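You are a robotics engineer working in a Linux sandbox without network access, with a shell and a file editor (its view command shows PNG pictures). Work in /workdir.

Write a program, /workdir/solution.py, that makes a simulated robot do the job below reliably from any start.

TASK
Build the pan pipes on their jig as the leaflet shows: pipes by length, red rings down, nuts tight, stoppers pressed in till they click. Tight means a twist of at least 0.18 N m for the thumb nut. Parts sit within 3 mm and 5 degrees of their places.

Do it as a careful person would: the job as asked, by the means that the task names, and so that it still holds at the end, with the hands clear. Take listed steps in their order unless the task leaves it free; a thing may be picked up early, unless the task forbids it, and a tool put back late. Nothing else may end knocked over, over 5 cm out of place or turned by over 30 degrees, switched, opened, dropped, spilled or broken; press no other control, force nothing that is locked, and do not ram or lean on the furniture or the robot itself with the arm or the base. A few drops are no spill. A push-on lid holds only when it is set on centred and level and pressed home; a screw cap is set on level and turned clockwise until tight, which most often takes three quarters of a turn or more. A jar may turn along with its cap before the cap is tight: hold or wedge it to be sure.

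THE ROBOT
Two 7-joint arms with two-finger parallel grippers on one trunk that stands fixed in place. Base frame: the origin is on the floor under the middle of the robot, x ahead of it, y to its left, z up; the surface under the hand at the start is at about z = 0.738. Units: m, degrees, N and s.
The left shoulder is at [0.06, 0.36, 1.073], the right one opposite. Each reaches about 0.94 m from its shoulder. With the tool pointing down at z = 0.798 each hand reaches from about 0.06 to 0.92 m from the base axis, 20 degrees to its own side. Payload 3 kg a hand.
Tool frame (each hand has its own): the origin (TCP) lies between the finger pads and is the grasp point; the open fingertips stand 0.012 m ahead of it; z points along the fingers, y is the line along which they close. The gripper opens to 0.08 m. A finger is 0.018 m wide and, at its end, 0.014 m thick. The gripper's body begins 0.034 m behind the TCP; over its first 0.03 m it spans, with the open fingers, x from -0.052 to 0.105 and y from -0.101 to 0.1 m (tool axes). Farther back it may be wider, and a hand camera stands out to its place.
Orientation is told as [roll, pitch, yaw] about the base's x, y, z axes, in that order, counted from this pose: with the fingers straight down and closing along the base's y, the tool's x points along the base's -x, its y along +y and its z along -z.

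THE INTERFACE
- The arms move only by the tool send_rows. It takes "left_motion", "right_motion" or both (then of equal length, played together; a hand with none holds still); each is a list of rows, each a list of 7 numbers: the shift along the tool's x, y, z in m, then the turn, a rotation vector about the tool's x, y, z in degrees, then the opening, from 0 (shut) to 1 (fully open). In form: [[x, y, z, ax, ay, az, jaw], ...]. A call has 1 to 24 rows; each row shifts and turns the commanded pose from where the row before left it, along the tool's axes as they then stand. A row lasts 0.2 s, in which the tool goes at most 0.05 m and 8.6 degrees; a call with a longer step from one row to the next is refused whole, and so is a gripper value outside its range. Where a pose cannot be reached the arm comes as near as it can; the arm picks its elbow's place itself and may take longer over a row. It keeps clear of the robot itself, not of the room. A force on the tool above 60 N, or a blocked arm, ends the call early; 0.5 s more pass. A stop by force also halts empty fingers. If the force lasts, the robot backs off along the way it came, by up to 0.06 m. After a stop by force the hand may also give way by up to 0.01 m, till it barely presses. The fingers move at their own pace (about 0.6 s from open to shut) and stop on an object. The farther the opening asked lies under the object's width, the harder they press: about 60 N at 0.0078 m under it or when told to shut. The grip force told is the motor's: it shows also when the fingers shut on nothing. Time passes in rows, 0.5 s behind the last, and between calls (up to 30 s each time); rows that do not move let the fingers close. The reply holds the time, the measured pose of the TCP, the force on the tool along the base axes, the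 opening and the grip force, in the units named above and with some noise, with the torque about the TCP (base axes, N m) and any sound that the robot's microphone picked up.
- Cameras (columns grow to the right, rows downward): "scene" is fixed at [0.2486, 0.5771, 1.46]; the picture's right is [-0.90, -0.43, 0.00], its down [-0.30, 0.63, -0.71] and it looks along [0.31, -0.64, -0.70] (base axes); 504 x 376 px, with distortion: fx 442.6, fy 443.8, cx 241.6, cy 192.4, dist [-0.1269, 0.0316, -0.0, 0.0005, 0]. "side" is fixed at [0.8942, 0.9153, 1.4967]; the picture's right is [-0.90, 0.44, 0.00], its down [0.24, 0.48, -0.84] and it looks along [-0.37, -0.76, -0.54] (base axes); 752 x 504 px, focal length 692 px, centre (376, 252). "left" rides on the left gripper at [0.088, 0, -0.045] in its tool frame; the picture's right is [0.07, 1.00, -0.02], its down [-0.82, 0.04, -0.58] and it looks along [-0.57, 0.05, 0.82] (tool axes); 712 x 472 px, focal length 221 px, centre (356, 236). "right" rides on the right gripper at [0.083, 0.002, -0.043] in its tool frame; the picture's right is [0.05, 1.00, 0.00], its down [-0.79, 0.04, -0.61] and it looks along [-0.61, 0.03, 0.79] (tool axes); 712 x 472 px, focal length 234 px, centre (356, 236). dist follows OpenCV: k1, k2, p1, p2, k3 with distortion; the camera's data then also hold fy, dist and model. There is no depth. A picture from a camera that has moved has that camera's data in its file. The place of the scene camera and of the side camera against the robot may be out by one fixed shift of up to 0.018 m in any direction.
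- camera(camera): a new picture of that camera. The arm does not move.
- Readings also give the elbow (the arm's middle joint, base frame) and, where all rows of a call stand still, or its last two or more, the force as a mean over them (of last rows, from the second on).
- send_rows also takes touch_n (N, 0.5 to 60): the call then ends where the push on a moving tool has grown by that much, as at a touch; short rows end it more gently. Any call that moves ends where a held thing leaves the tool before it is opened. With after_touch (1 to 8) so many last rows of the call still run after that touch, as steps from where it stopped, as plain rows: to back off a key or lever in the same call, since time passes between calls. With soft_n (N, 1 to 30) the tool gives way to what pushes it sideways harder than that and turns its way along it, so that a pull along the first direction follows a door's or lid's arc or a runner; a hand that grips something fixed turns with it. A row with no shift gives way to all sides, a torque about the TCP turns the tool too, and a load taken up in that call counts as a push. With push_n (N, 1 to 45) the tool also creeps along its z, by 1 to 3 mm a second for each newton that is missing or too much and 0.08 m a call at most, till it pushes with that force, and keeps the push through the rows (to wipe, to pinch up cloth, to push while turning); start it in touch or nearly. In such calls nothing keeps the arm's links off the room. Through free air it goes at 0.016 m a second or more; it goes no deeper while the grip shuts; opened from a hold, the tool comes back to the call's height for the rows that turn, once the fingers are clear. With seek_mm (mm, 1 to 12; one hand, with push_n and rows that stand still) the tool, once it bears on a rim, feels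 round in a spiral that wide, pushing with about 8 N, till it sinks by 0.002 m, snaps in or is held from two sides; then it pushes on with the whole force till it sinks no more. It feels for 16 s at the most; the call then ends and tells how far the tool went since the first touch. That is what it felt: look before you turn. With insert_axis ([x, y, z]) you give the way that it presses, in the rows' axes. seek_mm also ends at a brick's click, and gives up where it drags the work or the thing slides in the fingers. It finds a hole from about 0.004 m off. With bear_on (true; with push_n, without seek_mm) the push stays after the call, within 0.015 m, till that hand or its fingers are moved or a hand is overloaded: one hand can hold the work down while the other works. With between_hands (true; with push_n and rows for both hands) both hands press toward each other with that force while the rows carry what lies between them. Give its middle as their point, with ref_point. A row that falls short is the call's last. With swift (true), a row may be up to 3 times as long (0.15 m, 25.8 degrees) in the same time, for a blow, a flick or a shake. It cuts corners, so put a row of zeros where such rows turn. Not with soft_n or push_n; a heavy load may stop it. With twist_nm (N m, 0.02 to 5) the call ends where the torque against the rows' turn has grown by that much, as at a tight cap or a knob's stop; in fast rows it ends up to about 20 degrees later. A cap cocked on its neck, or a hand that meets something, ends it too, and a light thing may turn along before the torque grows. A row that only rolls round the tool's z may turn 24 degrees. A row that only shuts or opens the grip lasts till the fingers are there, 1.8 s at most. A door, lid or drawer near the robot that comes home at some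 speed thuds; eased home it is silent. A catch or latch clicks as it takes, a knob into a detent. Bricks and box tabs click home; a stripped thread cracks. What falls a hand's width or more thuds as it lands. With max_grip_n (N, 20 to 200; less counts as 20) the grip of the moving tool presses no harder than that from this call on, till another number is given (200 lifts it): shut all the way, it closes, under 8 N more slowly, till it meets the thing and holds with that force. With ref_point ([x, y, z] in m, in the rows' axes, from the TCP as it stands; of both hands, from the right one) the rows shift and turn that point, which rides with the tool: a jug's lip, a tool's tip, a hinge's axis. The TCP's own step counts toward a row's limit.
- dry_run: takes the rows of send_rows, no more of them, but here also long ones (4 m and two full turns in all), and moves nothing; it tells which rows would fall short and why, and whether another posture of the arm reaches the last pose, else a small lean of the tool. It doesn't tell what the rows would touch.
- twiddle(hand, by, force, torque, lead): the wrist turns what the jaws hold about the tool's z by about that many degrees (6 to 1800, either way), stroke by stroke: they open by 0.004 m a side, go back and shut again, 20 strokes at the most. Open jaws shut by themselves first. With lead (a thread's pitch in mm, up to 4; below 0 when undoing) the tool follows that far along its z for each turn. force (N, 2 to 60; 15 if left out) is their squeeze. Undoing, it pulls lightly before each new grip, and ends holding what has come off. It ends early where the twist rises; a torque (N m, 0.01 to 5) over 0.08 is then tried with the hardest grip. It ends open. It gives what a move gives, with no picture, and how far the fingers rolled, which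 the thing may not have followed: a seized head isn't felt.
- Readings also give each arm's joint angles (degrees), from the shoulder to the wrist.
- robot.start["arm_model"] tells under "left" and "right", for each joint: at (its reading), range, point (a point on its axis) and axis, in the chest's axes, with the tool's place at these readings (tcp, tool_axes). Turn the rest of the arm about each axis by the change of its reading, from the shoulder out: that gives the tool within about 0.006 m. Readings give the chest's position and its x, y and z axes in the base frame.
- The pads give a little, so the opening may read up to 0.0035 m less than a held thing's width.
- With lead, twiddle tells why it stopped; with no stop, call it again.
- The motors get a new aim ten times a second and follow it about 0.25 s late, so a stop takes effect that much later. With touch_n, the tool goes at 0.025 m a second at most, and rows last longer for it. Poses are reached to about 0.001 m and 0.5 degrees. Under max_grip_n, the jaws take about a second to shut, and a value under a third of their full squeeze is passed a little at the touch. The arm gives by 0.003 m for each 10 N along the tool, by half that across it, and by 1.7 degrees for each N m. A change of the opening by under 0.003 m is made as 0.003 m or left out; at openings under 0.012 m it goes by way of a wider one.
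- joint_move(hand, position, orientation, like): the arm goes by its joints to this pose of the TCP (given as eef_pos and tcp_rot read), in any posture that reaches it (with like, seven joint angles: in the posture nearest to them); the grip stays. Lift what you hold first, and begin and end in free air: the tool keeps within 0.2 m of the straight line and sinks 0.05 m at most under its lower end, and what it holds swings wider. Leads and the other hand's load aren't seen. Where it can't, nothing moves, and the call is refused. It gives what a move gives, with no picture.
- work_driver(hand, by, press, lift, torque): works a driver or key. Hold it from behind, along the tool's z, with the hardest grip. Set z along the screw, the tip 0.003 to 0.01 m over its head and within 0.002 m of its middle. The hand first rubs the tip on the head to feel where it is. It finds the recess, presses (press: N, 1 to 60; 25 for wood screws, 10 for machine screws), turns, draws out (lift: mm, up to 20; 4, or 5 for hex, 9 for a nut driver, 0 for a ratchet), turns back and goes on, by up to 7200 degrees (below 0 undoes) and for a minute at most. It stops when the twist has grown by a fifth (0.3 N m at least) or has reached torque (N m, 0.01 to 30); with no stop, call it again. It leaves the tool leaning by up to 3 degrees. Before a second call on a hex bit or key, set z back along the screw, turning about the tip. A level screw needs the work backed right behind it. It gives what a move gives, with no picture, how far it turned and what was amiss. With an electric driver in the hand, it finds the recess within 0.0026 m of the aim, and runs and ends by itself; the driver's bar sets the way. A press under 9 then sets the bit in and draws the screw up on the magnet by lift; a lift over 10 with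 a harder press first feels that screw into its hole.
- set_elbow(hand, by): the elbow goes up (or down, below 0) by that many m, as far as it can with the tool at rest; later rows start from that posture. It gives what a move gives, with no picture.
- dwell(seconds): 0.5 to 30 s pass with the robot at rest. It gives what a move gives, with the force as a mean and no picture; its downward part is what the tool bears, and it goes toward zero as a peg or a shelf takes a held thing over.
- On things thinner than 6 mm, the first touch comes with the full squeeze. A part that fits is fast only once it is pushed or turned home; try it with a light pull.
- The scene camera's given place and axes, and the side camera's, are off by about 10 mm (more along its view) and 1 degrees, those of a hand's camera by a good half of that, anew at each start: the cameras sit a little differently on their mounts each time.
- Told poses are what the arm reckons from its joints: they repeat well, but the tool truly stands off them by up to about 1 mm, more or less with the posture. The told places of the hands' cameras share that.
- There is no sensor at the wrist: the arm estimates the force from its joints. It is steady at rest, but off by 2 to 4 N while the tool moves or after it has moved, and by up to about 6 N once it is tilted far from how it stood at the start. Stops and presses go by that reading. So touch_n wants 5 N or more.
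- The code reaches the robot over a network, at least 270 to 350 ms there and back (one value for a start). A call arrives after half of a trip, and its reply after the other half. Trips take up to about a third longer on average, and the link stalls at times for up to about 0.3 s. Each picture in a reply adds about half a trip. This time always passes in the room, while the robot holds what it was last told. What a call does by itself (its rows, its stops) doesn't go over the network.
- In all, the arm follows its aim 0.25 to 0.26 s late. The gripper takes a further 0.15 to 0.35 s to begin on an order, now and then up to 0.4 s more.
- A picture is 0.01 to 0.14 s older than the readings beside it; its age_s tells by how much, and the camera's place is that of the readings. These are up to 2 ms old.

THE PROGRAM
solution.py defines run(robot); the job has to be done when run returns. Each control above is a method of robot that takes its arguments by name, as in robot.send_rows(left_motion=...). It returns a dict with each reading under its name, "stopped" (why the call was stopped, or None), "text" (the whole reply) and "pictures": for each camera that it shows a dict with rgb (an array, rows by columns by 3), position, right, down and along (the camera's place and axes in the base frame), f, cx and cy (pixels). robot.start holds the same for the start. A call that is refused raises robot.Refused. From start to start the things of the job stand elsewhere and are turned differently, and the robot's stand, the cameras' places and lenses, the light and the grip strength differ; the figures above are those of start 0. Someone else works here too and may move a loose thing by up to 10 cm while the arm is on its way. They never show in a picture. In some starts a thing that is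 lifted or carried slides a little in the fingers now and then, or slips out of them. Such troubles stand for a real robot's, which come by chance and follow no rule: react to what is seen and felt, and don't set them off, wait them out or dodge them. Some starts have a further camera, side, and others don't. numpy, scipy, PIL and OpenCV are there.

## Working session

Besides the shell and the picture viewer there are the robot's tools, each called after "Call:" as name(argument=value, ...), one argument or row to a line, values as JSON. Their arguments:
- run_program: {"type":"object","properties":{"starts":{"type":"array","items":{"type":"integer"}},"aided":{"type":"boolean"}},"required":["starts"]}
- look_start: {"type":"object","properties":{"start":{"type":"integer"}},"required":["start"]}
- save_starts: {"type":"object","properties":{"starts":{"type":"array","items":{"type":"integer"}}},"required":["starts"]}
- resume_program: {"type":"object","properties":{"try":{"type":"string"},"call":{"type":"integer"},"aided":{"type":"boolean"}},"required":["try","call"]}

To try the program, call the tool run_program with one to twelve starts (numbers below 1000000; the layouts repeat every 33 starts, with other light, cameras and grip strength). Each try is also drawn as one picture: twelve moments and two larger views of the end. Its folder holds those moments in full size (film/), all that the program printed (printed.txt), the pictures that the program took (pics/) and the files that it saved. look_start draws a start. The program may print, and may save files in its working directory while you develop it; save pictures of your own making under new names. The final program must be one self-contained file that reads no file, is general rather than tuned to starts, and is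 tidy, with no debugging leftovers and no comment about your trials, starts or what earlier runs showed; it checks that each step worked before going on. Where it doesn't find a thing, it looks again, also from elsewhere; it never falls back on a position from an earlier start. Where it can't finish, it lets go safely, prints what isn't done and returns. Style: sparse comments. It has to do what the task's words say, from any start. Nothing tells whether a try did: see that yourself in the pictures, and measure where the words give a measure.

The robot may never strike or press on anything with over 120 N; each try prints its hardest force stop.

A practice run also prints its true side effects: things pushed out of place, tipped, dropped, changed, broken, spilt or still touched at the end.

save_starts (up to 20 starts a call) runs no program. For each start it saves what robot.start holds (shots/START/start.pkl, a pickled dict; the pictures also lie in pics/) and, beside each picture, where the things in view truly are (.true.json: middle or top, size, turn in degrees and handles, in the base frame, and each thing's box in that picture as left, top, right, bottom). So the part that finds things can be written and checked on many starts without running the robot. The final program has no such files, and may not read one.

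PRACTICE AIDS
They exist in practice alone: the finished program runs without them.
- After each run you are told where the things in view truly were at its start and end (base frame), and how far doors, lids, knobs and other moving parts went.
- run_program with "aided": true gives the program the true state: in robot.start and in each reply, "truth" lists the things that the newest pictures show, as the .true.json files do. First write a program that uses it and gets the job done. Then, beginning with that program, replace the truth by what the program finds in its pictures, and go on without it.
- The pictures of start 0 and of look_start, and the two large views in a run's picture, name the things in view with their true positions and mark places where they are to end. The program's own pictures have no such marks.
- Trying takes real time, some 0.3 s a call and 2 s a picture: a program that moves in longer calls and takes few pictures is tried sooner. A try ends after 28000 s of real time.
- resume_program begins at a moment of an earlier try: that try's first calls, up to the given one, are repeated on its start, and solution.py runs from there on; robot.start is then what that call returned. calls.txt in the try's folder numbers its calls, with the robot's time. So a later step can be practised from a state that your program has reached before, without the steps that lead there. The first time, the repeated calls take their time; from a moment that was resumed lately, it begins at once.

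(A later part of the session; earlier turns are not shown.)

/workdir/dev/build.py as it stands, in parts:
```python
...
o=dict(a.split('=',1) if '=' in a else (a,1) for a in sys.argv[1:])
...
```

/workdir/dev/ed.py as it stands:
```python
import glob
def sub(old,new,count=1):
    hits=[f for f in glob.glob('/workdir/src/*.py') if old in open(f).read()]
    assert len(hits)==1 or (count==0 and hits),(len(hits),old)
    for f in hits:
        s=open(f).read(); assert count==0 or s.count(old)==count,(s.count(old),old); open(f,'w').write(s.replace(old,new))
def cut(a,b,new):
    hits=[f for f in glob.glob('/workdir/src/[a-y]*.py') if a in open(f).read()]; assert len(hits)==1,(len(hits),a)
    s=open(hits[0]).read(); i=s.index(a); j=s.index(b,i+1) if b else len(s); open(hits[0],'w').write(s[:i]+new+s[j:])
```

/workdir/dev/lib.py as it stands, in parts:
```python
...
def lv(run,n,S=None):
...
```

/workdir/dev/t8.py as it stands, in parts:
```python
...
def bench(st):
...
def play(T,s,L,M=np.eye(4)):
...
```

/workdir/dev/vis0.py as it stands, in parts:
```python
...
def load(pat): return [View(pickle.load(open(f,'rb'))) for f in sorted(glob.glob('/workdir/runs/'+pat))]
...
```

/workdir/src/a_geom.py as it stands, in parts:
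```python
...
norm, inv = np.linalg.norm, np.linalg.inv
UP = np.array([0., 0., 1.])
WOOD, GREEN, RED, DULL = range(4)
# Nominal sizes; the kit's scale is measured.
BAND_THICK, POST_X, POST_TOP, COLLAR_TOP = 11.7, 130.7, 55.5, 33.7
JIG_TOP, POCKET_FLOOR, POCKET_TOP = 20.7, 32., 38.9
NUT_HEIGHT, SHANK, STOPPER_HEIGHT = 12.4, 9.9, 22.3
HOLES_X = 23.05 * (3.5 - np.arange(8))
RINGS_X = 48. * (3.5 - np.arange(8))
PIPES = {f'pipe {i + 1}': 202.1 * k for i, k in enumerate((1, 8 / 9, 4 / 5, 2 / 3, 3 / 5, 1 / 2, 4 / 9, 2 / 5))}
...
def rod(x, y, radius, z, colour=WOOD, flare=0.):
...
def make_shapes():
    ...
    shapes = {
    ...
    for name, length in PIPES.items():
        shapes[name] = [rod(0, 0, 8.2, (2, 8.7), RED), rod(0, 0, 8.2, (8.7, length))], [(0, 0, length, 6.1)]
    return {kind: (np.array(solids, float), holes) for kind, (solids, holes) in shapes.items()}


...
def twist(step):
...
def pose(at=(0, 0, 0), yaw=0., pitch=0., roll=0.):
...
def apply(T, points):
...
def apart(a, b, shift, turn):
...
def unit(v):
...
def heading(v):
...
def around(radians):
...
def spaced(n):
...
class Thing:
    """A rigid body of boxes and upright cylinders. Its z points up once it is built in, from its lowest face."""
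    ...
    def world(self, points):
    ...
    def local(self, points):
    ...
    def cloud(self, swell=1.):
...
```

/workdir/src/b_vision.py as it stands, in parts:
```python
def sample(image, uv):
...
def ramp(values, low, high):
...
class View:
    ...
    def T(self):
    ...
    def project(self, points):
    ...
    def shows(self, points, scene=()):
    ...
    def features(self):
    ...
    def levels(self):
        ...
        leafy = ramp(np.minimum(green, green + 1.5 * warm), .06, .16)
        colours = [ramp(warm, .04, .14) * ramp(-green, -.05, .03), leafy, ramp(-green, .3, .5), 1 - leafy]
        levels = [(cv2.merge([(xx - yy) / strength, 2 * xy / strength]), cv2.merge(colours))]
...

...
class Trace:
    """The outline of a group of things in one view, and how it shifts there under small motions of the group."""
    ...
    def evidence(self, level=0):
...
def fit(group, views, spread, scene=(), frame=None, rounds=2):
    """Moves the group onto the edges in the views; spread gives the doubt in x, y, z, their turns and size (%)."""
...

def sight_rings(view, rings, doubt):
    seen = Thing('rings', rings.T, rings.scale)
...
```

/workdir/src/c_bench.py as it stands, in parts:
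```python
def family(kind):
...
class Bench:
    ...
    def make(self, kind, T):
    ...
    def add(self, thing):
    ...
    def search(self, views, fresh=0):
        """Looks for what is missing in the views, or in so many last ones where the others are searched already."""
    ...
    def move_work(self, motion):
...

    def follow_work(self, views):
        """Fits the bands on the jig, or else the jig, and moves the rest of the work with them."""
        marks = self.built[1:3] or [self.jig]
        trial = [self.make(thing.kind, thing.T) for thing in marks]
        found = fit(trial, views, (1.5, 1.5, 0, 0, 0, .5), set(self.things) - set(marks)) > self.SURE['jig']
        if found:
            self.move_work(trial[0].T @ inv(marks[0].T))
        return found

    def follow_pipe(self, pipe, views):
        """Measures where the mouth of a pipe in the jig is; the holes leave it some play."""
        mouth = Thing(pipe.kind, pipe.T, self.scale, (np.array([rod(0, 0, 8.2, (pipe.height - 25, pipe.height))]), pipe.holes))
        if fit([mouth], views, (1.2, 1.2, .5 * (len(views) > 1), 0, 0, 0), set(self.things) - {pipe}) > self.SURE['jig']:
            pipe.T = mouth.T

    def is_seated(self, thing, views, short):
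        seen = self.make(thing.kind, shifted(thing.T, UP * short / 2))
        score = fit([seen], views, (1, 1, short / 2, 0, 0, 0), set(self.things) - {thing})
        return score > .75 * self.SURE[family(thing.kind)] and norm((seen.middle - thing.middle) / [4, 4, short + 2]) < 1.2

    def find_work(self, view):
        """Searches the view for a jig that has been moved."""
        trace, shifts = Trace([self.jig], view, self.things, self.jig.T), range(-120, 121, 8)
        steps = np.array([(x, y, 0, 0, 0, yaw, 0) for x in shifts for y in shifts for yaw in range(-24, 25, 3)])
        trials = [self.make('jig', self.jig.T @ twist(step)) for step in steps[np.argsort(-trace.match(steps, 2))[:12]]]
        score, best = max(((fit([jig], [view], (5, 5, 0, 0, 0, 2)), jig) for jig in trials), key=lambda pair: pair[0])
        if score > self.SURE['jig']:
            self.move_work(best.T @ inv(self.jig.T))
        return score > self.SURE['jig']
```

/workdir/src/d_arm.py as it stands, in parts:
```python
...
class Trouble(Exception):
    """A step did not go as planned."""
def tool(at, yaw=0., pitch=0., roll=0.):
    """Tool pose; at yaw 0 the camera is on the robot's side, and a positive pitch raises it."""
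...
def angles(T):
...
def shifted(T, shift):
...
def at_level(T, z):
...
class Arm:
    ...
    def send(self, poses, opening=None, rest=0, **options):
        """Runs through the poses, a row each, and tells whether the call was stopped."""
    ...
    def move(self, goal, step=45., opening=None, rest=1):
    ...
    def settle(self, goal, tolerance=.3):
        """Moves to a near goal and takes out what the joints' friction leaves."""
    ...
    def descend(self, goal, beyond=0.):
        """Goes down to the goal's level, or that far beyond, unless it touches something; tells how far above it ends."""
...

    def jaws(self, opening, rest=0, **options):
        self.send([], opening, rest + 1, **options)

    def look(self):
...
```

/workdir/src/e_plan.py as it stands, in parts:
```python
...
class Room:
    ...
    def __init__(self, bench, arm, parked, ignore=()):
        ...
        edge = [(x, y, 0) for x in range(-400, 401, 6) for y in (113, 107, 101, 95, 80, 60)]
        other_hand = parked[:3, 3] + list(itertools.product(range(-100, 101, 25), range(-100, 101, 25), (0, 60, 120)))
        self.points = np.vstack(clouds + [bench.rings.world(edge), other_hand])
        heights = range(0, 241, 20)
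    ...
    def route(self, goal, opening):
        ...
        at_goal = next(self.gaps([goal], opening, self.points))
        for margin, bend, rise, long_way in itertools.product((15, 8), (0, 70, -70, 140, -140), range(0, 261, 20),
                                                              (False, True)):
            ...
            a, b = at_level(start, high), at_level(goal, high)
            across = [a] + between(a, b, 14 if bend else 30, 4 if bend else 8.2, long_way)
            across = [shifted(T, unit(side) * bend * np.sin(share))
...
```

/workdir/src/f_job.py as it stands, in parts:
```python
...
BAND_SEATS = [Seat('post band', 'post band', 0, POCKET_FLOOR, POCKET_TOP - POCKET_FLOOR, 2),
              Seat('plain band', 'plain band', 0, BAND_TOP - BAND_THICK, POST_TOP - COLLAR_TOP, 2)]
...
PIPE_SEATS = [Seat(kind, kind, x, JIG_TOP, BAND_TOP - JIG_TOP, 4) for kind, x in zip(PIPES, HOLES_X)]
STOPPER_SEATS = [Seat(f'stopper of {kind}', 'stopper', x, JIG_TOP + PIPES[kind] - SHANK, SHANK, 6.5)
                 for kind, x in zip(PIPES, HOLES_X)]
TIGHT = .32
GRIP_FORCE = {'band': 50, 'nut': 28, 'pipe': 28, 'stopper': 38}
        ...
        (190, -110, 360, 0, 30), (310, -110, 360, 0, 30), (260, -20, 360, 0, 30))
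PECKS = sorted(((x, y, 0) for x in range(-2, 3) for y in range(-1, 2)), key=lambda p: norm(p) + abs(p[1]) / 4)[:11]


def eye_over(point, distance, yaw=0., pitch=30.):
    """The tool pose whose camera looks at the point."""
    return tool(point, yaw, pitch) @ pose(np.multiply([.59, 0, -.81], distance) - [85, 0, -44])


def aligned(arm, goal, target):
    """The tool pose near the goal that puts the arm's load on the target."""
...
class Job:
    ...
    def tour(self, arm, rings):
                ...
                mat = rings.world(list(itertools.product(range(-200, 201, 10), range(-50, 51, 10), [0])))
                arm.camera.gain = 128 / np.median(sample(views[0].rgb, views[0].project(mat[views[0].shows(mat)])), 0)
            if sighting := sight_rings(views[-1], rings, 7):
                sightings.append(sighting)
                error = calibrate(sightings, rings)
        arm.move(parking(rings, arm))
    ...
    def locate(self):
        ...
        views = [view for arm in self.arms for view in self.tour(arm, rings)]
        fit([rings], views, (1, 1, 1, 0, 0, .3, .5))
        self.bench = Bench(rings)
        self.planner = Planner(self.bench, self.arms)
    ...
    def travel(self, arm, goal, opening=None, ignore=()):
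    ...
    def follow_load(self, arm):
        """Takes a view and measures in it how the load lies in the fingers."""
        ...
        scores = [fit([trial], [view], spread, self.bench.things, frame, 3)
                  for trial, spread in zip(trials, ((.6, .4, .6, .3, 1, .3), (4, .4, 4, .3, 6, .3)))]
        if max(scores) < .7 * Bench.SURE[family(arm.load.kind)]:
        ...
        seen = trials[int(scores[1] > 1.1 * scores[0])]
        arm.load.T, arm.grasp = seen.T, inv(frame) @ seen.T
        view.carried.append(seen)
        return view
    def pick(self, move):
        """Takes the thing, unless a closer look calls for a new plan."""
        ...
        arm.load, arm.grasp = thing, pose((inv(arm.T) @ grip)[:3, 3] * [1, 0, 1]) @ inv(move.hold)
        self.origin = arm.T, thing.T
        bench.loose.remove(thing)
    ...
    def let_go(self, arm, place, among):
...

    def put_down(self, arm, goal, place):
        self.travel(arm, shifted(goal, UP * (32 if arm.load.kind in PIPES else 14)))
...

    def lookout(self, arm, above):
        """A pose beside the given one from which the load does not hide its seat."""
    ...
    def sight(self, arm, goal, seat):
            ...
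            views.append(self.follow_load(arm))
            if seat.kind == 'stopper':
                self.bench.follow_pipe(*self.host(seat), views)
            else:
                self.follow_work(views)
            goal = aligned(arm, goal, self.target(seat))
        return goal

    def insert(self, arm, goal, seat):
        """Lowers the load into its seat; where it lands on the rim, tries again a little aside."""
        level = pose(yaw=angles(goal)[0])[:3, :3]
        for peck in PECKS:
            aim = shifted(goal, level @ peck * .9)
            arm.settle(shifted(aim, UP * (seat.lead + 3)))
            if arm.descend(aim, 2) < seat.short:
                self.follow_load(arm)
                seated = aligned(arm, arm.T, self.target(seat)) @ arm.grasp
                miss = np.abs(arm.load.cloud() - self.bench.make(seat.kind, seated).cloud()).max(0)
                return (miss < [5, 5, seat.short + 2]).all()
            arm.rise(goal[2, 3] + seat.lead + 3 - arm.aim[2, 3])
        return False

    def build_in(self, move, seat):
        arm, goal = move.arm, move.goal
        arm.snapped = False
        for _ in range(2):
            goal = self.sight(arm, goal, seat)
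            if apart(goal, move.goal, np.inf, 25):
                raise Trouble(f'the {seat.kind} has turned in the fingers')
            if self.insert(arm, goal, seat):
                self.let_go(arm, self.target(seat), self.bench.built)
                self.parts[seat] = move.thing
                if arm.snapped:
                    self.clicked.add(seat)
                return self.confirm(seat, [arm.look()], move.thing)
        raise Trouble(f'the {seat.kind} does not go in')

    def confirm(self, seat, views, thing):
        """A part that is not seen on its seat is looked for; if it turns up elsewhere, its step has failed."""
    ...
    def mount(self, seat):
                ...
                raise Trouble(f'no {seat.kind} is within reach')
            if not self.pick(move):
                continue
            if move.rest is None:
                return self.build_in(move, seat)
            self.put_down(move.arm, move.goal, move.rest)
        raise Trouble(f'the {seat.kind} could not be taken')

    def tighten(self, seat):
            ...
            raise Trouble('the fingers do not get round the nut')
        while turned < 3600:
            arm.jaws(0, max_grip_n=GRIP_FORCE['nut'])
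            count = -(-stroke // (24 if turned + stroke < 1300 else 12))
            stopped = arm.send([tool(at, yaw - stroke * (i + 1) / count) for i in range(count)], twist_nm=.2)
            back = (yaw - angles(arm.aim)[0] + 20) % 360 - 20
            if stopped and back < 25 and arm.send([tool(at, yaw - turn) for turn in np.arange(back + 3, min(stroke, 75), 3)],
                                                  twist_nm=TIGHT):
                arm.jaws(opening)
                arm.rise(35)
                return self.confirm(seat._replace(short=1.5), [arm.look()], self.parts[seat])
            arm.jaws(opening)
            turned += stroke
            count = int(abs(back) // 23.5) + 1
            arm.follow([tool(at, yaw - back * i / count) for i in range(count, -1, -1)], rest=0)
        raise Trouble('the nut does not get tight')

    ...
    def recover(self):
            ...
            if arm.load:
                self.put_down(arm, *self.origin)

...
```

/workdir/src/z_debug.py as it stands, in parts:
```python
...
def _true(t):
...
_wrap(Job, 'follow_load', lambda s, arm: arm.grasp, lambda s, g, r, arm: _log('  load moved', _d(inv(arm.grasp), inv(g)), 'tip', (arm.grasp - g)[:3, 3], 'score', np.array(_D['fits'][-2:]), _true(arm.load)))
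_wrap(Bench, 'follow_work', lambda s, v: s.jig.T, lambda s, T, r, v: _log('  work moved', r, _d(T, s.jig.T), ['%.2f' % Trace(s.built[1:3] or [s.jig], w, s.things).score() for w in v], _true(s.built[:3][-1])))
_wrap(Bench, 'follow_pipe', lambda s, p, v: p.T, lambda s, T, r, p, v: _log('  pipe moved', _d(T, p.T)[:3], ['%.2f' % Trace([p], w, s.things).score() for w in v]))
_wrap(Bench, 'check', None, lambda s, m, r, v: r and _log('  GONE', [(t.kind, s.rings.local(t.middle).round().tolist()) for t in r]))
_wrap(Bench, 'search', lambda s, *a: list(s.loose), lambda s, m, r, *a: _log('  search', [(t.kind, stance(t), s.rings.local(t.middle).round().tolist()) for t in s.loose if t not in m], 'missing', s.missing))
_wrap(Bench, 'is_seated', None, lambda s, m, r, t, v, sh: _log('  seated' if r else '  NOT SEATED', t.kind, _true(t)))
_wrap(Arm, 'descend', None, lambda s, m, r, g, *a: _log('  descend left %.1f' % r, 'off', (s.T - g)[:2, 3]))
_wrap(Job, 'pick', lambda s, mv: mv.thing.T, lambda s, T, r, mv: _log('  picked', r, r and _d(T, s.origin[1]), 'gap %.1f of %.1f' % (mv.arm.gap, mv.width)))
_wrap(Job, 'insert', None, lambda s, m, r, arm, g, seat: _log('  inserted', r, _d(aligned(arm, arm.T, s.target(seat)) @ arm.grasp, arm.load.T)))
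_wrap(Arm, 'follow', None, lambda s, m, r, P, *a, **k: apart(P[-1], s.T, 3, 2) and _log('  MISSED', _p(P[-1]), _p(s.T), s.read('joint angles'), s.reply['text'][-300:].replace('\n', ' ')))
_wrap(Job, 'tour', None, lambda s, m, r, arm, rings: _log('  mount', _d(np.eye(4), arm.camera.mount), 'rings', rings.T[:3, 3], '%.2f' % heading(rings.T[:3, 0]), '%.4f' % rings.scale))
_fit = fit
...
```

```bash
cd /workdir/dev && cat > e1.py <<'EOF'
from ed import *
# model
sub("11.7, 130.7, 55.5, 33.7","11.7, 130.5, 55.5, 33.4")
sub("20.7, 32., 38.9","20.7, 31.8, 38.9")
sub("[rod(0, 0, 8.2, (2, 8.7), RED), rod(0, 0, 8.2, (8.7, length))], [(0, 0, length, 6.1)]",
    "([rod(0, 0, PIPE_RADIUS, (2, 8.7), RED), rod(0, 0, PIPE_RADIUS, (8.7, length))],\n                        [(0, 0, length, 6.45)])")
sub("NUT_HEIGHT, SHANK, STOPPER_HEIGHT = 12.4, 9.9, 22.3","NUT_HEIGHT, PIPE_RADIUS, SHANK, STOPPER_HEIGHT = 12.4, 8.3, 9.9, 22.3")
sub("ramp(warm, .04, .14) * ramp(-green, -.05, .03)","ramp(warm, .04, .14) * ramp(.15 * warm - green, -.03, .05)")
# rings
sub('''def sight_rings(''','''def centre_rings(rings, views):
    """Slides the row by whole rings to where most of them are seen."""
    rows = [Thing('rings', rings.T @ pose([x * rings.scale, 0, 0]), rings.scale) for x in RINGS_X[:5] - RINGS_X[2]]
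    rings.T = max(rows, key=lambda row: sum(Trace([row], view, ()).evidence() for view in views)).T


def sight_rings(''')
sub('''views[0].project(mat[views[0].shows(mat)])), 0)
''','''views[0].project(mat[views[0].shows(mat)])), 0)
                fit([rings], views, (7, 7, 3, 0, 0, 1))
                centre_rings(rings, views)
''')
sub('''        fit([rings], views, (1, 1, 1, 0, 0, .3, .5))
''','''        centre_rings(rings, views)
        fit([rings], views, (1, 1, 1, 0, 0, .3, .5))
''')
# route, other hand
sub("range(-100, 101, 25), (0, 60, 120)))","range(-100, 101, 25),\n                                                            range(-240, 121, 60)))")
cut("        for margin, bend, rise, long_way in","            across = [a] + between",'''        rises = *range(0, 261, 20), -30, -60, -90, -120
        for margin, bend, rise, long_way in itertools.product((15, 8), (0, 70, -70, 140, -140), rises, (False, True)):
            high = max(start[2, 3], goal[2, 3]) + rise
            a, b = (at_level(T, max(high, T[2, 3])) for T in (start, goal))
''')
# work
cut("    def follow_work(self, views):\n        \"\"\"Fits","    def is_seated(",'''    def follow_work(self, views):
        """Fits the upper band on the jig, or else the jig, and moves the rest of the work with it."""
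        mark = self.built[:3][-1]
        seen = self.make(mark.kind, mark.T)
        score = fit([seen], views, (1.5, 1.5, .7 * (mark is not self.jig), 0, 0, .5), set(self.things) - {mark}, rounds=3)
        if score > self.SURE[family(mark.kind)]:
            self.move_work(seen.T @ inv(mark.T))
            return True
        return False

    def follow_top(self, thing, x, views):
        """Measures the top of a post or of a pipe in the jig; the holes of the upper band leave both some play."""
        radius, mouths = (PIPE_RADIUS, thing.holes) if thing.kind in PIPES else (2.8, [])
        top = Thing(thing.kind, thing.T, self.scale, (np.array([rod(x, 0, radius, (thing.height - 25, thing.height))]), mouths))
        spread = 1.2, 1.2, .5 * (len(views) > 1 and thing.kind in PIPES), 0, 0, 0
        if fit([top], views, spread, set(self.things) - {thing}) > self.SURE['jig']:
            thing.T = top.T

    def follow_tip(self, pipe, view, pivot):
        """Tilts a held pipe about the pivot so that its red ring lies where the view shows it."""
        facing = np.radians(heading(pipe.local(view.eye)))
        ring = around(facing + 1.3 * spaced(15)) * PIPE_RADIUS + 5.3 * UP
        if view.shows(pipe.world(ring), self.things).all():
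            shifts = np.array(list(itertools.product(np.arange(-12, 12, .2), np.arange(-6, 6, .2), [0])))
            redness = np.maximum(-view.features[..., 2] - .2, 0) ** 2
            scores = sample(redness, view.project(pipe.world(ring + shifts[:, None]))).mean(1)
            if scores.max() > .04:
                old, new = unit(pipe.world([5.3 * UP, 5.3 * UP + shifts[scores.argmax()]]) - pivot)
                pipe.T = twist([*pivot, *np.degrees(np.cross(old, new))]) @ pose(-pivot) @ pipe.T

''')
sub("(4, .4, 4, .3, 6, .3)))]","(3, .4, 4, .3, 6, .3)))]")
sub('''        arm.load.T, arm.grasp = seen.T, inv(frame) @ seen.T
''','''        if seen.kind in PIPES:
            self.bench.follow_tip(seen, view, frame[:3, 3])
        arm.load.T, arm.grasp = seen.T, inv(frame) @ seen.T
''')
sub("self.origin = arm.T, thing.T","self.origin = thing.T")
cut("    def put_down(","    def lookout(",'''    def put_down(self, arm, goal, target, place):
        """Sets the load down in the target pose, from which it settles in the given place."""
        for _ in range(2):
            self.travel(arm, shifted(goal, UP * (32 if arm.load.kind in PIPES else 14)))
            self.follow_load(arm)
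            goal = aligned(arm, goal, target)
        arm.move(at_level(goal, arm.aim[2, 3]))
        if arm.descend(goal, 3) > 4:
            raise Trouble(f'something is in the way under the {arm.load.kind}')
        self.let_go(arm, place, self.bench.loose)

    def host(self, seat):
        if seat.kind == 'stopper':
            return [self.parts[PIPE_SEATS[STOPPER_SEATS.index(seat)]]]
        return [self.parts[BAND_SEATS[0]]] if seat.kind == 'nut' else []

    def target(self, seat):
        jig = self.bench.jig
        at = jig.world([seat.x, 0, seat.z])
        for host in self.host(seat):
            at = host.world([seat.x, 0, seat.z - POCKET_FLOOR] if seat.kind == 'nut' else UP * (host.height - SHANK))
        return pose(at, heading(jig.T[:3, 0]))

''')
sub('''            if seat.kind == 'stopper':
                self.bench.follow_pipe(*self.host(seat), views)
            else:
                self.follow_work(views)
''','''            if seat.kind != 'stopper':
                self.follow_work(views)
            for host in self.host(seat):
                self.bench.follow_top(host, seat.x * (seat.kind == 'nut'), views)
''')
cut("    def insert(self","    def confirm(",'''    def insert(self, arm, goal, seat):
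        """Lowers the load and tells whether it has gone into its seat; if not, it is lifted clear again."""
        arm.settle(shifted(goal, UP * (seat.lead + 4)))
        if arm.descend(goal, 2) < seat.short:
            self.follow_load(arm)
            seated = aligned(arm, arm.T, self.target(seat)) @ arm.grasp
            miss = np.abs(arm.load.cloud() - self.bench.make(seat.kind, seated).cloud()).max(0)
            if (miss < [5, 5, seat.short + 2]).all():
                return True
        arm.rise(goal[2, 3] + seat.lead + 9 - arm.aim[2, 3])
        return False

    def build_in(self, move, seat):
        arm, goal = move.arm, move.goal
        arm.snapped = False
        for x, y in PECKS:
            goal = self.sight(arm, goal, seat)
            if apart(goal, move.goal, np.inf, 25):
                raise Trouble(f'the {seat.kind} has turned in the fingers')
            if self.insert(arm, shifted(goal, apply(pose(yaw=angles(goal)[0]), [x, y, 0])), seat):
                self.let_go(arm, self.target(seat), self.bench.built)
                self.parts[seat] = move.thing
                if arm.snapped:
                    self.clicked.add(seat)
                return self.confirm(seat, [arm.look()], move.thing)
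        raise Trouble(f'the {seat.kind} does not go in')

''')
cut("PECKS = sorted(","\n\n\ndef eye_over",'''# Where a part is tried in turn, along and across the camera's view, when it lands on the rim of its seat.
PECKS = (0, 0), (0, 0), (1, 0), (-1, 0), (0, .8), (0, -.8), (2, 0), (-2, 0), (1, .8), (-1, -.8), (1, -.8), (-1, .8)''')
sub('''            if not self.pick(move):
                continue
            if move.rest is None:
                return self.build_in(move, seat)
            self.put_down(move.arm, move.goal, move.rest)
''','''            if not self.pick(move):
                self.planner.whim += 1.5
            elif move.rest is None:
                return self.build_in(move, seat)
            else:
                self.put_down(move.arm, move.goal, move.goal @ inv(move.hold), move.rest)
''')
sub("self.put_down(arm, *self.origin)","self.put_down(arm, self.origin @ inv(arm.grasp), self.origin, self.origin)")
# pure rolls
sub('''    def jaws(self''','''    def roll(self, angle, step, **options):
        """Turns the tool clockwise about its own z and tells whether it was stopped."""
        count = int(abs(angle) / step) + 1
        return self.send([self.aim @ pose(yaw=angle * (i + 1) / count) for i in range(count)], **options)

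    def jaws(self''')
cut("        while turned < 3600:","        raise Trouble('the nut does not get tight')",'''        while turned < 3600:
            arm.move(tool(at, yaw), rest=0)
            arm.jaws(0, max_grip_n=GRIP_FORCE['nut'])
            if abs(arm.gap - 23.5 * self.bench.scale) > 3:
                raise Trouble('the grip missed the nut')
            stopped = arm.roll(stroke, 23.5 if turned + stroke < 1300 else 12, twist_nm=.2)
            done = (yaw - angles(arm.aim)[0] + 20) % 360 - 20
            tight = stopped and done < 25 and arm.roll(min(stroke, 75) - done, 3, twist_nm=TIGHT)
            arm.jaws(opening)
            if tight:
                arm.rise(35)
                return self.confirm(seat._replace(short=1.5), [arm.look()], self.parts[seat])
            turned += stroke
            arm.roll(20 - (yaw - angles(arm.aim)[0] + 20) % 360, 23.5)
''')
sub("_wrap(Bench, 'follow_pipe', lambda s, p, v: p.T, lambda s, T, r, p, v: _log('  pipe moved', _d(T, p.T)[:3], ['%.2f' % Trace([p], w, s.things).score() for w in v]))",
    "_wrap(Bench, 'follow_top', lambda s, p, x, v: p.T, lambda s, T, r, p, x, v: _log('  top moved', _d(T, p.T)[:3], '%.2f' % _D['fits'][-1]))")
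sub("['%.2f' % Trace(s.built[1:3] or [s.jig], w, s.things).score() for w in v]","'%.2f' % _D['fits'][-1]")
sub("_d(T, s.origin[1])","_d(T, s.origin)")
sub("_log('  seated' if r else '  NOT SEATED', t.kind, _true(t))","_log('  seated' if r else '  NOT SEATED', t.kind, '%.2f' % _D['fits'][-1], _true(t))")
sub("_log('  mount', ","_log('  CAMERA', ")
EOF
python3 e1.py; python3 build.py final; cat > t14.py <<'EOF'
from lib import *
for n in (94, 95, 96, 97, 102, 103, 104, 105, 111, 112, 113, 114):
    v,B=lv('011_start8',n); t=B.held[0]; t.T=v.tool@inv(tool([0,0,t.height*t.scale-(15 if n<100 else 5)])); t0=time.time()
    B.follow_tip(t,v,v.tool[:3,3]); print(n,(inv(v.tool)@t.T)[:3,3].round(1),end='; ')
v,B=lv('011_start8',1); r=B.rings; T=r.T; centre_rings(r,[v]); print((inv(T)@r.T)[:3,3])
EOF
OMP_NUM_THREADS=1 python3 t14.py; ./lg 011_start1 0 1000 | grep STEP | tail -4; ./lg 011_start14 0 1000 | grep STEP | tail -4
```

```text
1433 lines
94 [ -0.2  -0.4 194.9]; 95 [ -0.2   0.2 194.9]; 96 [  1.1   0.  194.9]; 97 [  1.1   0.2 194.9]; 102 [ -0.9  -1.3 181.5]; 103 [ -0.6  -1.1 181.6]; 104 [  2.4   1.9 181.5]; 105 [  2.1   1.7 181.5]; 111 [ -0.6  -1.1 181.6]; 112 [ -0.6  -0.9 181.6]; 113 [  3.    0.4 181.5]; 114 [  3.    0.4 181.5]; [-49.85   0.     0.  ]
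 459.5 #212 STEP fit the left nut real 496s
 526.2 #249 STEP tighten the left nut real 556s
 863.8 #415 STEP let go real 917s
 870.6 #419 STEP bring the hands clear real 925s
 409.9 #196 STEP fit the left nut real 395s
 529.9 #259 STEP tighten the left nut real 495s
 688.9 #334 STEP let go real 667s
 693.0 #336 STEP bring the hands clear real 669s
```

```bash
cd /workdir/dev && python3 build.py bad=8 && cat > sm <<'EOF'
#!/usr/bin/env python3
# sm RUN [fromcall] : one line per step
import sys,re
a=int(sys.argv[2]) if len(sys.argv)>2 else 0
cur=None;out=[]
for l in open(f'/workdir/runs/{sys.argv[1]}/log.txt'):
    w=l.split()
    if len(w)<3 or not w[1].startswith('#') or int(w[1][1:])<a: continue
    k=w[2]
    if k=='STEP': out.append(f"{w[1]} {float(w[0]):.0f}s "+' '.join(w[3:-2]).replace('the ','').replace('stopper of pipe','stop')+':')
    elif not out: continue
    elif k=='PLAN':
        m=re.search(r"\('(\w)\w+', '([\w ]+)', (-?\d), 'cost (\d+)'.*'(build|rest)'",l); out[-1]+=f" [{m[1]}{m[3]} c{m[4]}"+('' if m[5]=='build' else ' rest '+m[2])+']' if m else ' [None]'
    elif k=='descend' and abs(float(w[4]))>1.5: out[-1]+=' d'+w[4]
    elif k=='TROUBLE': out[-1]+=' !'+l[l.index('(')+1:].strip()[:60]
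    elif k in('GONE','MISSED'): out[-1]+=' '+k
    elif k=='NOT': out[-1]+=' UNSEATED'+re.search(r' (0\.\d\d)',l)[1]
    elif k=='seated': out[-1]+=' ok'+re.search(r' 0(\.\d\d)',l)[1]
    elif k in('picked','inserted') and w[3]=='False': out[-1]+=' no'+k[0]
    elif k=='work' and w[4]=='False': out[-1]+=' NOWORK'
    elif k=='look' and w[-1]=='look_at': out[-1]+='*'
    elif k=='.':
        for s in('snap','thud','crack','out of reach'):
            if s in l: out[-1]+=' <'+s+'>'
    elif k=='END': out.append(l.strip())
print('\n'.join(o[:330] for o in out))
EOF
chmod +x sm
```

```text
1531 lines
```

Call:
run_program(
  starts=[0,1,8,14],
  aided=true,
)

```text
start 0: the program ran to its end; ended at 1918 s after 928 calls; force stops 0; side effects: pp pipe2 is still touched; pp stop2 was dropped, not set down; picture: runs/012_start0/film.png
truly, at the start (base frame, m): post band middle [0.452, 0.16, 0.783], turned 83.0 degrees; plain band middle [0.407, -0.149, 0.761], turned 86.0 degrees; cane pipe middle [0.69, 0.218, 0.846], turned -179.0 degrees; cane pipe middle [0.613, 0.229, 0.835], turned 91.0 degrees; cane pipe middle [0.605, -0.264, 0.827], turned -84.0 degrees; cane pipe middle [0.528, -0.355, 0.814], turned -63.0 degrees; cane pipe middle [0.631, -0.323, 0.807], turned 33.0 degrees; cane pipe middle [0.552, -0.254, 0.797], turned -51.0 degrees; cane pipe middle [0.685, 0.29, 0.792], turned 55.0 degrees; cane pipe middle [0.587, 0.266, 0.787], turned 37.0 degrees; thumb nut middle [0.527, 0.287, 0.754], turned 36.0 degrees; thumb nut middle [0.46, -0.266, 0.754], turned 145.0 degrees; pipe stopper middle [0.494, 0.166, 0.756], turned 89.0 degrees; pipe stopper middle [0.519, 0.104, 0.759], turned 110.0 degrees; pipe stopper middle [0.484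, 0.051, 0.756], turned -161.0 degrees; pipe stopper middle [0.529, -0.008, 0.756], turned 90.0 degrees
truly, at the end (base frame, m): post band middle [0.604, -0.024, 0.807], turned 83.0 degrees; plain band middle [0.604, -0.025, 0.817], turned 83.0 degrees; cane pipe middle [0.614, 0.054, 0.867], turned 176.0 degrees; cane pipe middle [0.51, 0.052, 0.767], turned -122.0 degrees; cane pipe middle [0.608, 0.009, 0.847], turned -1.0 degrees; cane pipe middle [0.605, -0.013, 0.834], turned -115.0 degrees; cane pipe middle [0.603, -0.036, 0.828], turned 83.0 degrees; cane pipe middle [0.599, -0.058, 0.818], turned -59.0 degrees; cane pipe middle [0.597, -0.081, 0.812], turned -12.0 degrees; cane pipe middle [0.594, -0.103, 0.808], turned 30.0 degrees; thumb nut middle [0.588, -0.151, 0.829], turned 152.0 degrees; thumb nut middle [0.62, 0.102, 0.829], turned 44.0 degrees; pipe stopper middle [0.608, 0.007, 0.931], turned -85.0 degrees; pipe stopper middle [0.612, 0.031, 0.779], turned -150.0 degrees; pipe stopper middle [0.479, 0.047, 0.756], turned -146.0 degrees; pipe stopper middle [0.606, -0.016, 0.906], turned -78.0 degrees
fit the pipe 2: the pipe 2 is not held as planned
fit the pipe 2: the pipe 2 is not held as planned
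fit the stopper of pipe 2: the stopper is not held as planned
fit the stopper of pipe 3: the right arm fell short
fit the stopper of pipe 4: the fingers were stopped on the way to the stopper
fit the stopper of pipe 5: the fingers were stopped on the way to the stopper
fit the stopper of pipe 5: the fingers were stopped on the way to the stopper
fit the stopper of pipe 5: the left arm fell short
QUIT

start 1: the program ran to its end; ended at 1215 s after 611 calls; force stops 0; side effects: pp pipe2 is still touched; picture: runs/012_start1/film.png
truly, at the start (base frame, m): post band middle [0.526, 0.188, 0.774], turned 92.0 degrees; plain band middle [0.546, -0.163, 0.748], turned 102.0 degrees; cane pipe middle [0.737, -0.283, 0.839], turned 17.0 degrees; cane pipe middle [0.788, -0.311, 0.828], turned 167.0 degrees; cane pipe middle [0.659, 0.259, 0.819], turned -15.0 degrees; cane pipe middle [0.723, 0.358, 0.805], turned -83.0 degrees; cane pipe middle [0.753, 0.283, 0.799], turned 12.0 degrees; cane pipe middle [0.725, -0.222, 0.789], turned 35.0 degrees; cane pipe middle [0.787, -0.228, 0.783], turned -146.0 degrees; cane pipe middle [0.662, 0.31, 0.778], turned -6.0 degrees; thumb nut middle [0.587, 0.245, 0.744], turned -174.0 degrees; thumb nut middle [0.615, -0.264, 0.744], turned -110.0 degrees; pipe stopper middle [0.588, 0.193, 0.746], turned 0.0 degrees; pipe stopper middle [0.583, 0.155, 0.746], turned -88.0 degrees; pipe stopper middle [0.647, 0.056, 0.746], turned -20.0 degrees; pipe stopper middle [0.593, 0.001, 0.746], turned 78.0 degrees
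truly, at the end (base frame, m): post band middle [0.728, 0.02, 0.799], turned 95.0 degrees; plain band middle [0.728, 0.02, 0.809], turned 95.0 degrees; cane pipe middle [0.721, 0.101, 0.86], turned 36.0 degrees; cane pipe middle [0.722, 0.079, 1.033], turned -115.0 degrees; cane pipe middle [0.659, 0.259, 0.819], turned -15.0 degrees; cane pipe middle [0.723, 0.358, 0.805], turned -83.0 degrees; cane pipe middle [0.753, 0.283, 0.799], turned 12.0 degrees; cane pipe middle [0.725, -0.222, 0.789], turned 35.0 degrees; cane pipe middle [0.787, -0.228, 0.783], turned -146.0 degrees; cane pipe middle [0.662, 0.31, 0.778], turned -6.0 degrees; thumb nut middle [0.718, 0.15, 0.821], turned 94.0 degrees; thumb nut middle [0.739, -0.11, 0.821], turned -61.0 degrees; pipe stopper middle [0.588, 0.193, 0.746], turned 0.0 degrees; pipe stopper middle [0.583, 0.155, 0.746], turned -88.0 degrees; pipe stopper middle [0.647, 0.056, 0.746], turned -20.0 degrees; pipe stopper middle [0.593, 0.001, 0.746], turned 78.0 degrees
fit the post band: the post band does not go in
fit the pipe 2: no free way for the right arm
fit the pipe 2: no free way for the right arm
fit the pipe 2: no free way for the right arm
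fit the pipe 2: no free way for the right arm
fit the pipe 2: no free way for the right arm
fit the pipe 2: no free way for the right arm
let go: no free way for the right arm
let go: no free way for the right arm
let go: no free way for the right arm
let go: no free way for the right arm
let go: no free way for the right arm
let go: no free way for the right arm
Not done: fit the pipe 2; fit the pipe 3; fit the pipe 4; fit the pipe 5; fit the pipe 6; fit the pipe 7; fit the pipe 8; fit the stopper of pipe 1; fit the stopper of pipe 2; fit the stopper of pipe 3; fit the stopper of pipe 4; fit the stopper of pipe 5; fit the stopper of pipe 6; fit the stopper of pipe 7; fit the stopper of pipe 8; press the stopper of pipe 1; press the stopper of pipe 2; press the stopper of pipe 3; press the stopper of pipe 4; press the stopper of pipe 5; press the stopper of pipe 6; press the stopper of pipe 7; press the stopper of pipe 8

start 8: the program ran to its end; ended at 1932 s after 950 calls; force stops 0; side effects: none; picture: runs/012_start8/film.png
truly, at the start (base frame, m): post band middle [0.439, 0.058, 0.776], turned -95.0 degrees; plain band middle [0.406, -0.29, 0.753], turned -95.0 degrees; cane pipe middle [0.663, 0.101, 0.844], turned 56.0 degrees; cane pipe middle [0.647, -0.454, 0.832], turned -96.0 degrees; cane pipe middle [0.653, 0.198, 0.823], turned 95.0 degrees; cane pipe middle [0.564, -0.44, 0.809], turned -28.0 degrees; cane pipe middle [0.613, -0.396, 0.802], turned 65.0 degrees; cane pipe middle [0.605, 0.118, 0.791], turned -144.0 degrees; cane pipe middle [0.586, 0.21, 0.785], turned -115.0 degrees; cane pipe middle [0.541, -0.381, 0.781], turned 47.0 degrees; thumb nut middle [0.553, 0.065, 0.745], turned -62.0 degrees; thumb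 nut middle [0.522, -0.409, 0.745], turned -29.0 degrees; pipe stopper middle [0.516, 0.051, 0.751], turned 23.0 degrees; pipe stopper middle [0.539, 0.004, 0.747], turned 42.0 degrees; pipe stopper middle [0.476, -0.008, 0.747], turned 39.0 degrees; pipe stopper middle [0.506, -0.077, 0.75], turned -14.0 degrees
truly, at the end (base frame, m): post band middle [0.608, -0.132, 0.802], turned -95.0 degrees; plain band middle [0.607, -0.131, 0.813], turned -95.0 degrees; cane pipe middle [0.615, -0.048, 0.866], turned 49.0 degrees; cane pipe middle [0.613, -0.072, 0.854], turned -23.0 degrees; cane pipe middle [0.611, -0.096, 0.845], turned 5.0 degrees; cane pipe middle [0.609, -0.12, 0.831], turned -54.0 degrees; cane pipe middle [0.607, -0.144, 0.824], turned 52.0 degrees; cane pipe middle [0.605, -0.168, 0.813], turned -152.0 degrees; cane pipe middle [0.603, -0.192, 0.807], turned 179.0 degrees; cane pipe middle [0.601, -0.216, 0.803], turned -47.0 degrees; thumb nut middle [0.597, -0.267, 0.825], turned 85.0 degrees; thumb nut middle [0.619, 0.004, 0.825], turned 52.0 degrees; pipe stopper middle [0.615, -0.048, 0.972], turned 48.0 degrees; pipe stopper middle [0.601, -0.216, 0.846], turned -116.0 degrees; pipe stopper middle [0.605, -0.168, 0.867], turned -56.0 degrees; pipe stopper middle [0.607, -0.144, 0.888], turned 34.0 degrees
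fit the pipe 3: the pipe 3 is not held as planned
press the stopper of pipe 1: the right arm fell short
The pan pipes are built.

start 14: the program ran to its end; ended at 1891 s after 971 calls; force stops 0; side effects: none; picture: runs/012_start14/film.png
truly, at the start (base frame, m): post band middle [0.532, 0.143, 0.787], turned -95.0 degrees; plain band middle [0.504, -0.183, 0.765], turned -95.0 degrees; cane pipe middle [0.663, 0.259, 0.85], turned 53.0 degrees; cane pipe middle [0.77, 0.21, 0.839], turned -82.0 degrees; cane pipe middle [0.733, 0.278, 0.831], turned -30.0 degrees; cane pipe middle [0.683, -0.358, 0.818], turned -18.0 degrees; cane pipe middle [0.653, -0.282, 0.811], turned -143.0 degrees; cane pipe middle [0.725, -0.294, 0.801], turned -74.0 degrees; cane pipe middle [0.671, 0.211, 0.796], turned 145.0 degrees; cane pipe middle [0.615, -0.356, 0.791], turned 56.0 degrees; thumb nut middle [0.622, 0.242, 0.758], turned -4.0 degrees; thumb nut middle [0.605, -0.315, 0.758], turned -22.0 degrees; pipe stopper middle [0.584, 0.154, 0.76], turned 122.0 degrees; pipe stopper middle [0.586, 0.103, 0.763], turned -66.0 degrees; pipe stopper middle [0.597, 0.044, 0.763], turned -107.0 degrees; pipe stopper middle [0.575, 0.014, 0.76], turned -118.0 degrees
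truly, at the end (base frame, m): post band middle [0.692, -0.035, 0.811], turned -94.0 degrees; plain band middle [0.693, -0.035, 0.821], turned -94.0 degrees; cane pipe middle [0.698, 0.043, 0.871], turned 46.0 degrees; cane pipe middle [0.697, 0.021, 0.86], turned -177.0 degrees; cane pipe middle [0.695, -0.001, 0.851], turned -24.0 degrees; cane pipe middle [0.693, -0.024, 0.838], turned 68.0 degrees; cane pipe middle [0.691, -0.047, 0.832], turned -149.0 degrees; cane pipe middle [0.69, -0.069, 0.822], turned -22.0 degrees; cane pipe middle [0.688, -0.091, 0.816], turned 79.0 degrees; cane pipe middle [0.686, -0.114, 0.812], turned 171.0 degrees; thumb nut middle [0.702, 0.092, 0.833], turned -4.0 degrees; thumb nut middle [0.682, -0.162, 0.833], turned 75.0 degrees; pipe stopper middle [0.541, -0.24, 0.76], turned -78.0 degrees; pipe stopper middle [0.693, -0.024, 0.906], turned -85.0 degrees; pipe stopper middle [0.698, 0.043, 0.972], turned -111.0 degrees; pipe stopper middle [0.575, 0.014, 0.76], turned -118.0 degrees
fit the right nut: the grip missed the nut
fit the pipe 3: the pipe 3 did not stay in its place
fit the stopper of pipe 6: the stopper did not stay in its place
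fit the stopper of pipe 6: the right arm fell short
fit the stopper of pipe 6: the right arm fell short
fit the stopper of pipe 6: the right arm fell short
fit the stopper of pipe 6: the right arm fell short
fit the stopper of pipe 6: the right arm fell short
Not done: fit the stopper of pipe 6; fit the stopper of pipe 7; fit the stopper of pipe 8; press the stopper of pipe 1; press the stopper of pipe 2; press the stopper of pipe 3; press the stopper of pipe 4; press the stopper of pipe 5; press the stopper of pipe 6; press the stopper of pipe 7; press the stopper of pipe 8
```

```bash
cd /workdir/dev; for s in 8 14; do echo "== $s"; ./sm 012_start$s; done
```

```text
== 8
#0 0s find work:
#39 82s fit post band: [r1 c9] ok.68
#62 150s fit plain band: [l1 c13] <out of reach> MISSED ok.62
#87 203s fit right nut: [r1 c6] d12.1 noi d5.7 ok.66
#124 275s tighten right nut: ok.56
#192 413s fit left nut: [r1 c11 rest pipe 8] [r1 c4 rest pipe 4] [r1 c11] GONE nop [r1 c10] d6.4 ok.72
#255 540s tighten left nut: ok.59
#358 727s fit pipe 1: [r1 c4] ok.62
#380 768s fit pipe 2: [r1 c9] ok.60
#403 815s fit pipe 3: [l1 c8] d60.3 noi d60.5 noi d1.7 !'the pipe 3 is not held as planned') [l1 c8] nop [l1 c9] nop [l1 c12] noi ok.52
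#492 991s fit pipe 4: [r1 c13] noi noi ok.55
#536 1082s fit pipe 5: [r1 c9] noi ok.58
#568 1144s fit pipe 6: [r1 c8] ok.63
#590 1189s fit pipe 7: [l1 c9] d1.8 ok.62
#615 1241s fit pipe 8: [r1 c8] ok.65
#640 1295s fit stop 1: [l1 c8] d1.7 ok.67
#664 1343s fit stop 2: [r1 c10] d2.5 ok.69
#690 1396s fit stop 3: [r1 c11] d2.0 ok.68
#712 1437s fit stop 4: [r0 c13] d1.7 ok.42
#737 1485s fit stop 5: [r1 c13] d2.0 ok.58
#759 1525s fit stop 6: [r0 c9 rest stopper] d2.4 [r0 c11] nop [r0 c13] d2.5 ok.50
#804 1615s fit stop 7: [r0 c12 rest stopper] [r0 c12] nop [r0 c11] d1.9 ok.44
#849 1708s fit stop 8: [r0 c21 rest stopper] d2.0 [r0 c10] nop [r0 c11] d1.7 ok.45
#891 1795s press stop 1: d1.7 <snap> !'the right arm fell short') MISSED
#906 1828s press stop 2: d1.8 <snap> MISSED
#912 1842s press stop 3: <snap> MISSED
#918 1856s press stop 4: d1.6 <snap> MISSED
#924 1870s press stop 5: <snap> MISSED
#930 1883s press stop 6: <snap> MISSED
#936 1897s press stop 7: <snap> MISSED
#942 1911s press stop 8: <snap> MISSED
#948 1925s bring hands clear:
1931.6 #950 END real 2718s
== 14
#0 0s find work:
#39 79s fit post band: [r1 c10] ok.73
#60 145s fit plain band: [r1 c7] ok.68
#82 182s fit right nut: [r1 c4 rest pipe 8] [r1 c12] !'the grip missed the nut') [r1 c10] GONE nop [r1 c16] d4.8 ok.60
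#139 287s tighten right nut: ok.56
#207 416s fit left nut: [l1 c3 rest pipe 1] [l1 c10] d4.4 ok.71
#252 503s tighten left nut: ok.60
#320 632s fit pipe 1: [r1 c4] MISSED ok.68
#344 679s fit pipe 2: [l1 c9] d2.5 ok.77
#369 730s fit pipe 3: [l1 c8] d55.7 noi d2.1 UNSEATED0.00** !'the pipe 3 did not stay in its place') [l1 c11] MISSED d56.0 noi d56.4 noi d56.3 noi d57.1 noi ok.60
#473 926s fit pipe 4: [r1 c12] ok.56
#497 976s fit pipe 5: [r1 c8] ok.50
#519 1017s fit pipe 6: [r1 c9] MISSED d22.2 noi d22.4 noi d22.7 noi ok.62
#571 1112s fit pipe 7: [l1 c10] MISSED d2.0 ok.49
#596 1164s fit pipe 8: [r1 c9] ok.69
#622 1218s fit stop 1: [l1 c9] MISSED MISSED ok.65
#647 1268s fit stop 2: [r0 c12] noi d9.0 noi d5.9 ok.54
#692 1347s fit stop 3: [r1 c12] ok.78
#714 1387s fit stop 4: [r1 c14] d2.5 ok.54
#737 1429s fit stop 5: [r1 c13] ok.58
#759 1467s fit stop 6: [r0 c17] d2.8 UNSEATED0.30********* !'the stopper did not stay in its place') [r0 c15 rest stopper] MISSED d1.9 [r0 c11] MISSED !'the right arm fell short') MISSED [r0 c16] !'the right arm fell short') MISSED [r0 c18] MISSED !'the right arm fell short') MISSED [r0 c28] nop [r0 c23] MISSED !'the right arm f
#958 1862s let go: MISSED
#970 1885s bring hands clear:
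1890.5 #971 END real 2458s
```

```bash
cd /workdir/dev; for s in 0 1; do echo "== $s"; ./sm 012_start$s; done
```

```text
== 0
#0 0s find work:
#39 81s fit post band: [r1 c12] d2.9 noi ok.69
#72 167s fit plain band: [r1 c7] ok.66
#93 205s fit right nut: [l1 c11] MISSED d5.7 ok.80
#119 256s tighten right nut: ok.62
#222 440s fit left nut: [r1 c6] MISSED MISSED d5.6 ok.70
#248 492s tighten left nut: ok.64
#316 634s fit pipe 1: [l1 c3] MISSED ok.65
#340 684s fit pipe 2: [l1 c9] d55.1 noi d55.4 noi d56.6 noi d55.2 noi d55.3 noi d55.4 noi !'the pipe 2 is not held as planned') [l1 c8] d55.5 noi d2.2 !'the pipe 2 is not held as planned') MISSED [l1 c12] ok.48
#496 978s fit pipe 3: [r1 c9] ok.54
#520 1027s fit pipe 4: [r1 c12] ok.50
#542 1070s fit pipe 5: [r1 c9] noi ok.57
#575 1135s fit pipe 6: [r1 c8] ok.59
#597 1177s fit pipe 7: [l1 c8] MISSED ok.54
#622 1230s fit pipe 8: [l1 c11] d1.8 ok.71
#645 1276s fit stop 1: [r1 c5] ok.73
#669 1325s fit stop 2: [l1 c10] d2.6 noi d1.8 !'the stopper is not held as planned') <thud> [r1 c10] d-1.6 <thud> UNSEATED0.09**********
#765 1524s fit stop 3: [r0 c13] <out of reach> !'the right arm fell short') [r0 c11] d6.2 ok.46
#813 1621s fit stop 4: [r0 c20] MISSED d23.6 !'the fingers were stopped on the way to the stopper') [r0 c20 rest stopper] [r0 c12] d13.7 noi d6.3 ok.43
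#882 1772s fit stop 5: [r0 c21 rest stopper] d23.0 !'the fingers were stopped on the way to the stopper') [r0 c23] MISSED d24.3 !'the fingers were stopped on the way to the stopper') [l0 c21 rest stopper] !'the left arm fell short') MISSED [l0 c27 rest stopper] d18.8 !'the fingers were stopped on the way to the stopper')
1917.6 #928 END real 2573s
== 1
#0 0s find work:
#39 82s fit post band: [l1 c11] d4.8 noi d8.0 noi d5.0 noi d8.0 noi d7.9 noi d5.0 noi d4.6 noi d8.2 noi d5.2 noi d2.0 noi d5.1 noi d8.0 noi !'the post band does not go in') [l1 c8] d8.1 noi d5.2 noi d4.6 noi ok.70
#233 443s fit plain band: [l1 c9] ok.68
#255 484s fit right nut: [r1 c6] MISSED d7.0 ok.70
#281 537s tighten right nut: ok.63
#374 735s fit left nut: [l1 c10] d6.8 ok.67
#399 784s tighten left nut: ok.62
#544 1063s fit pipe 1: [r1 c7] noi ok.62
#578 1134s fit pipe 2: [r1 c11] MISSED d22.9 noi !'no free way for the right arm')
#605 1197s let go: !'no free way for the right arm')
1214.6 #611 END real 1583s
```

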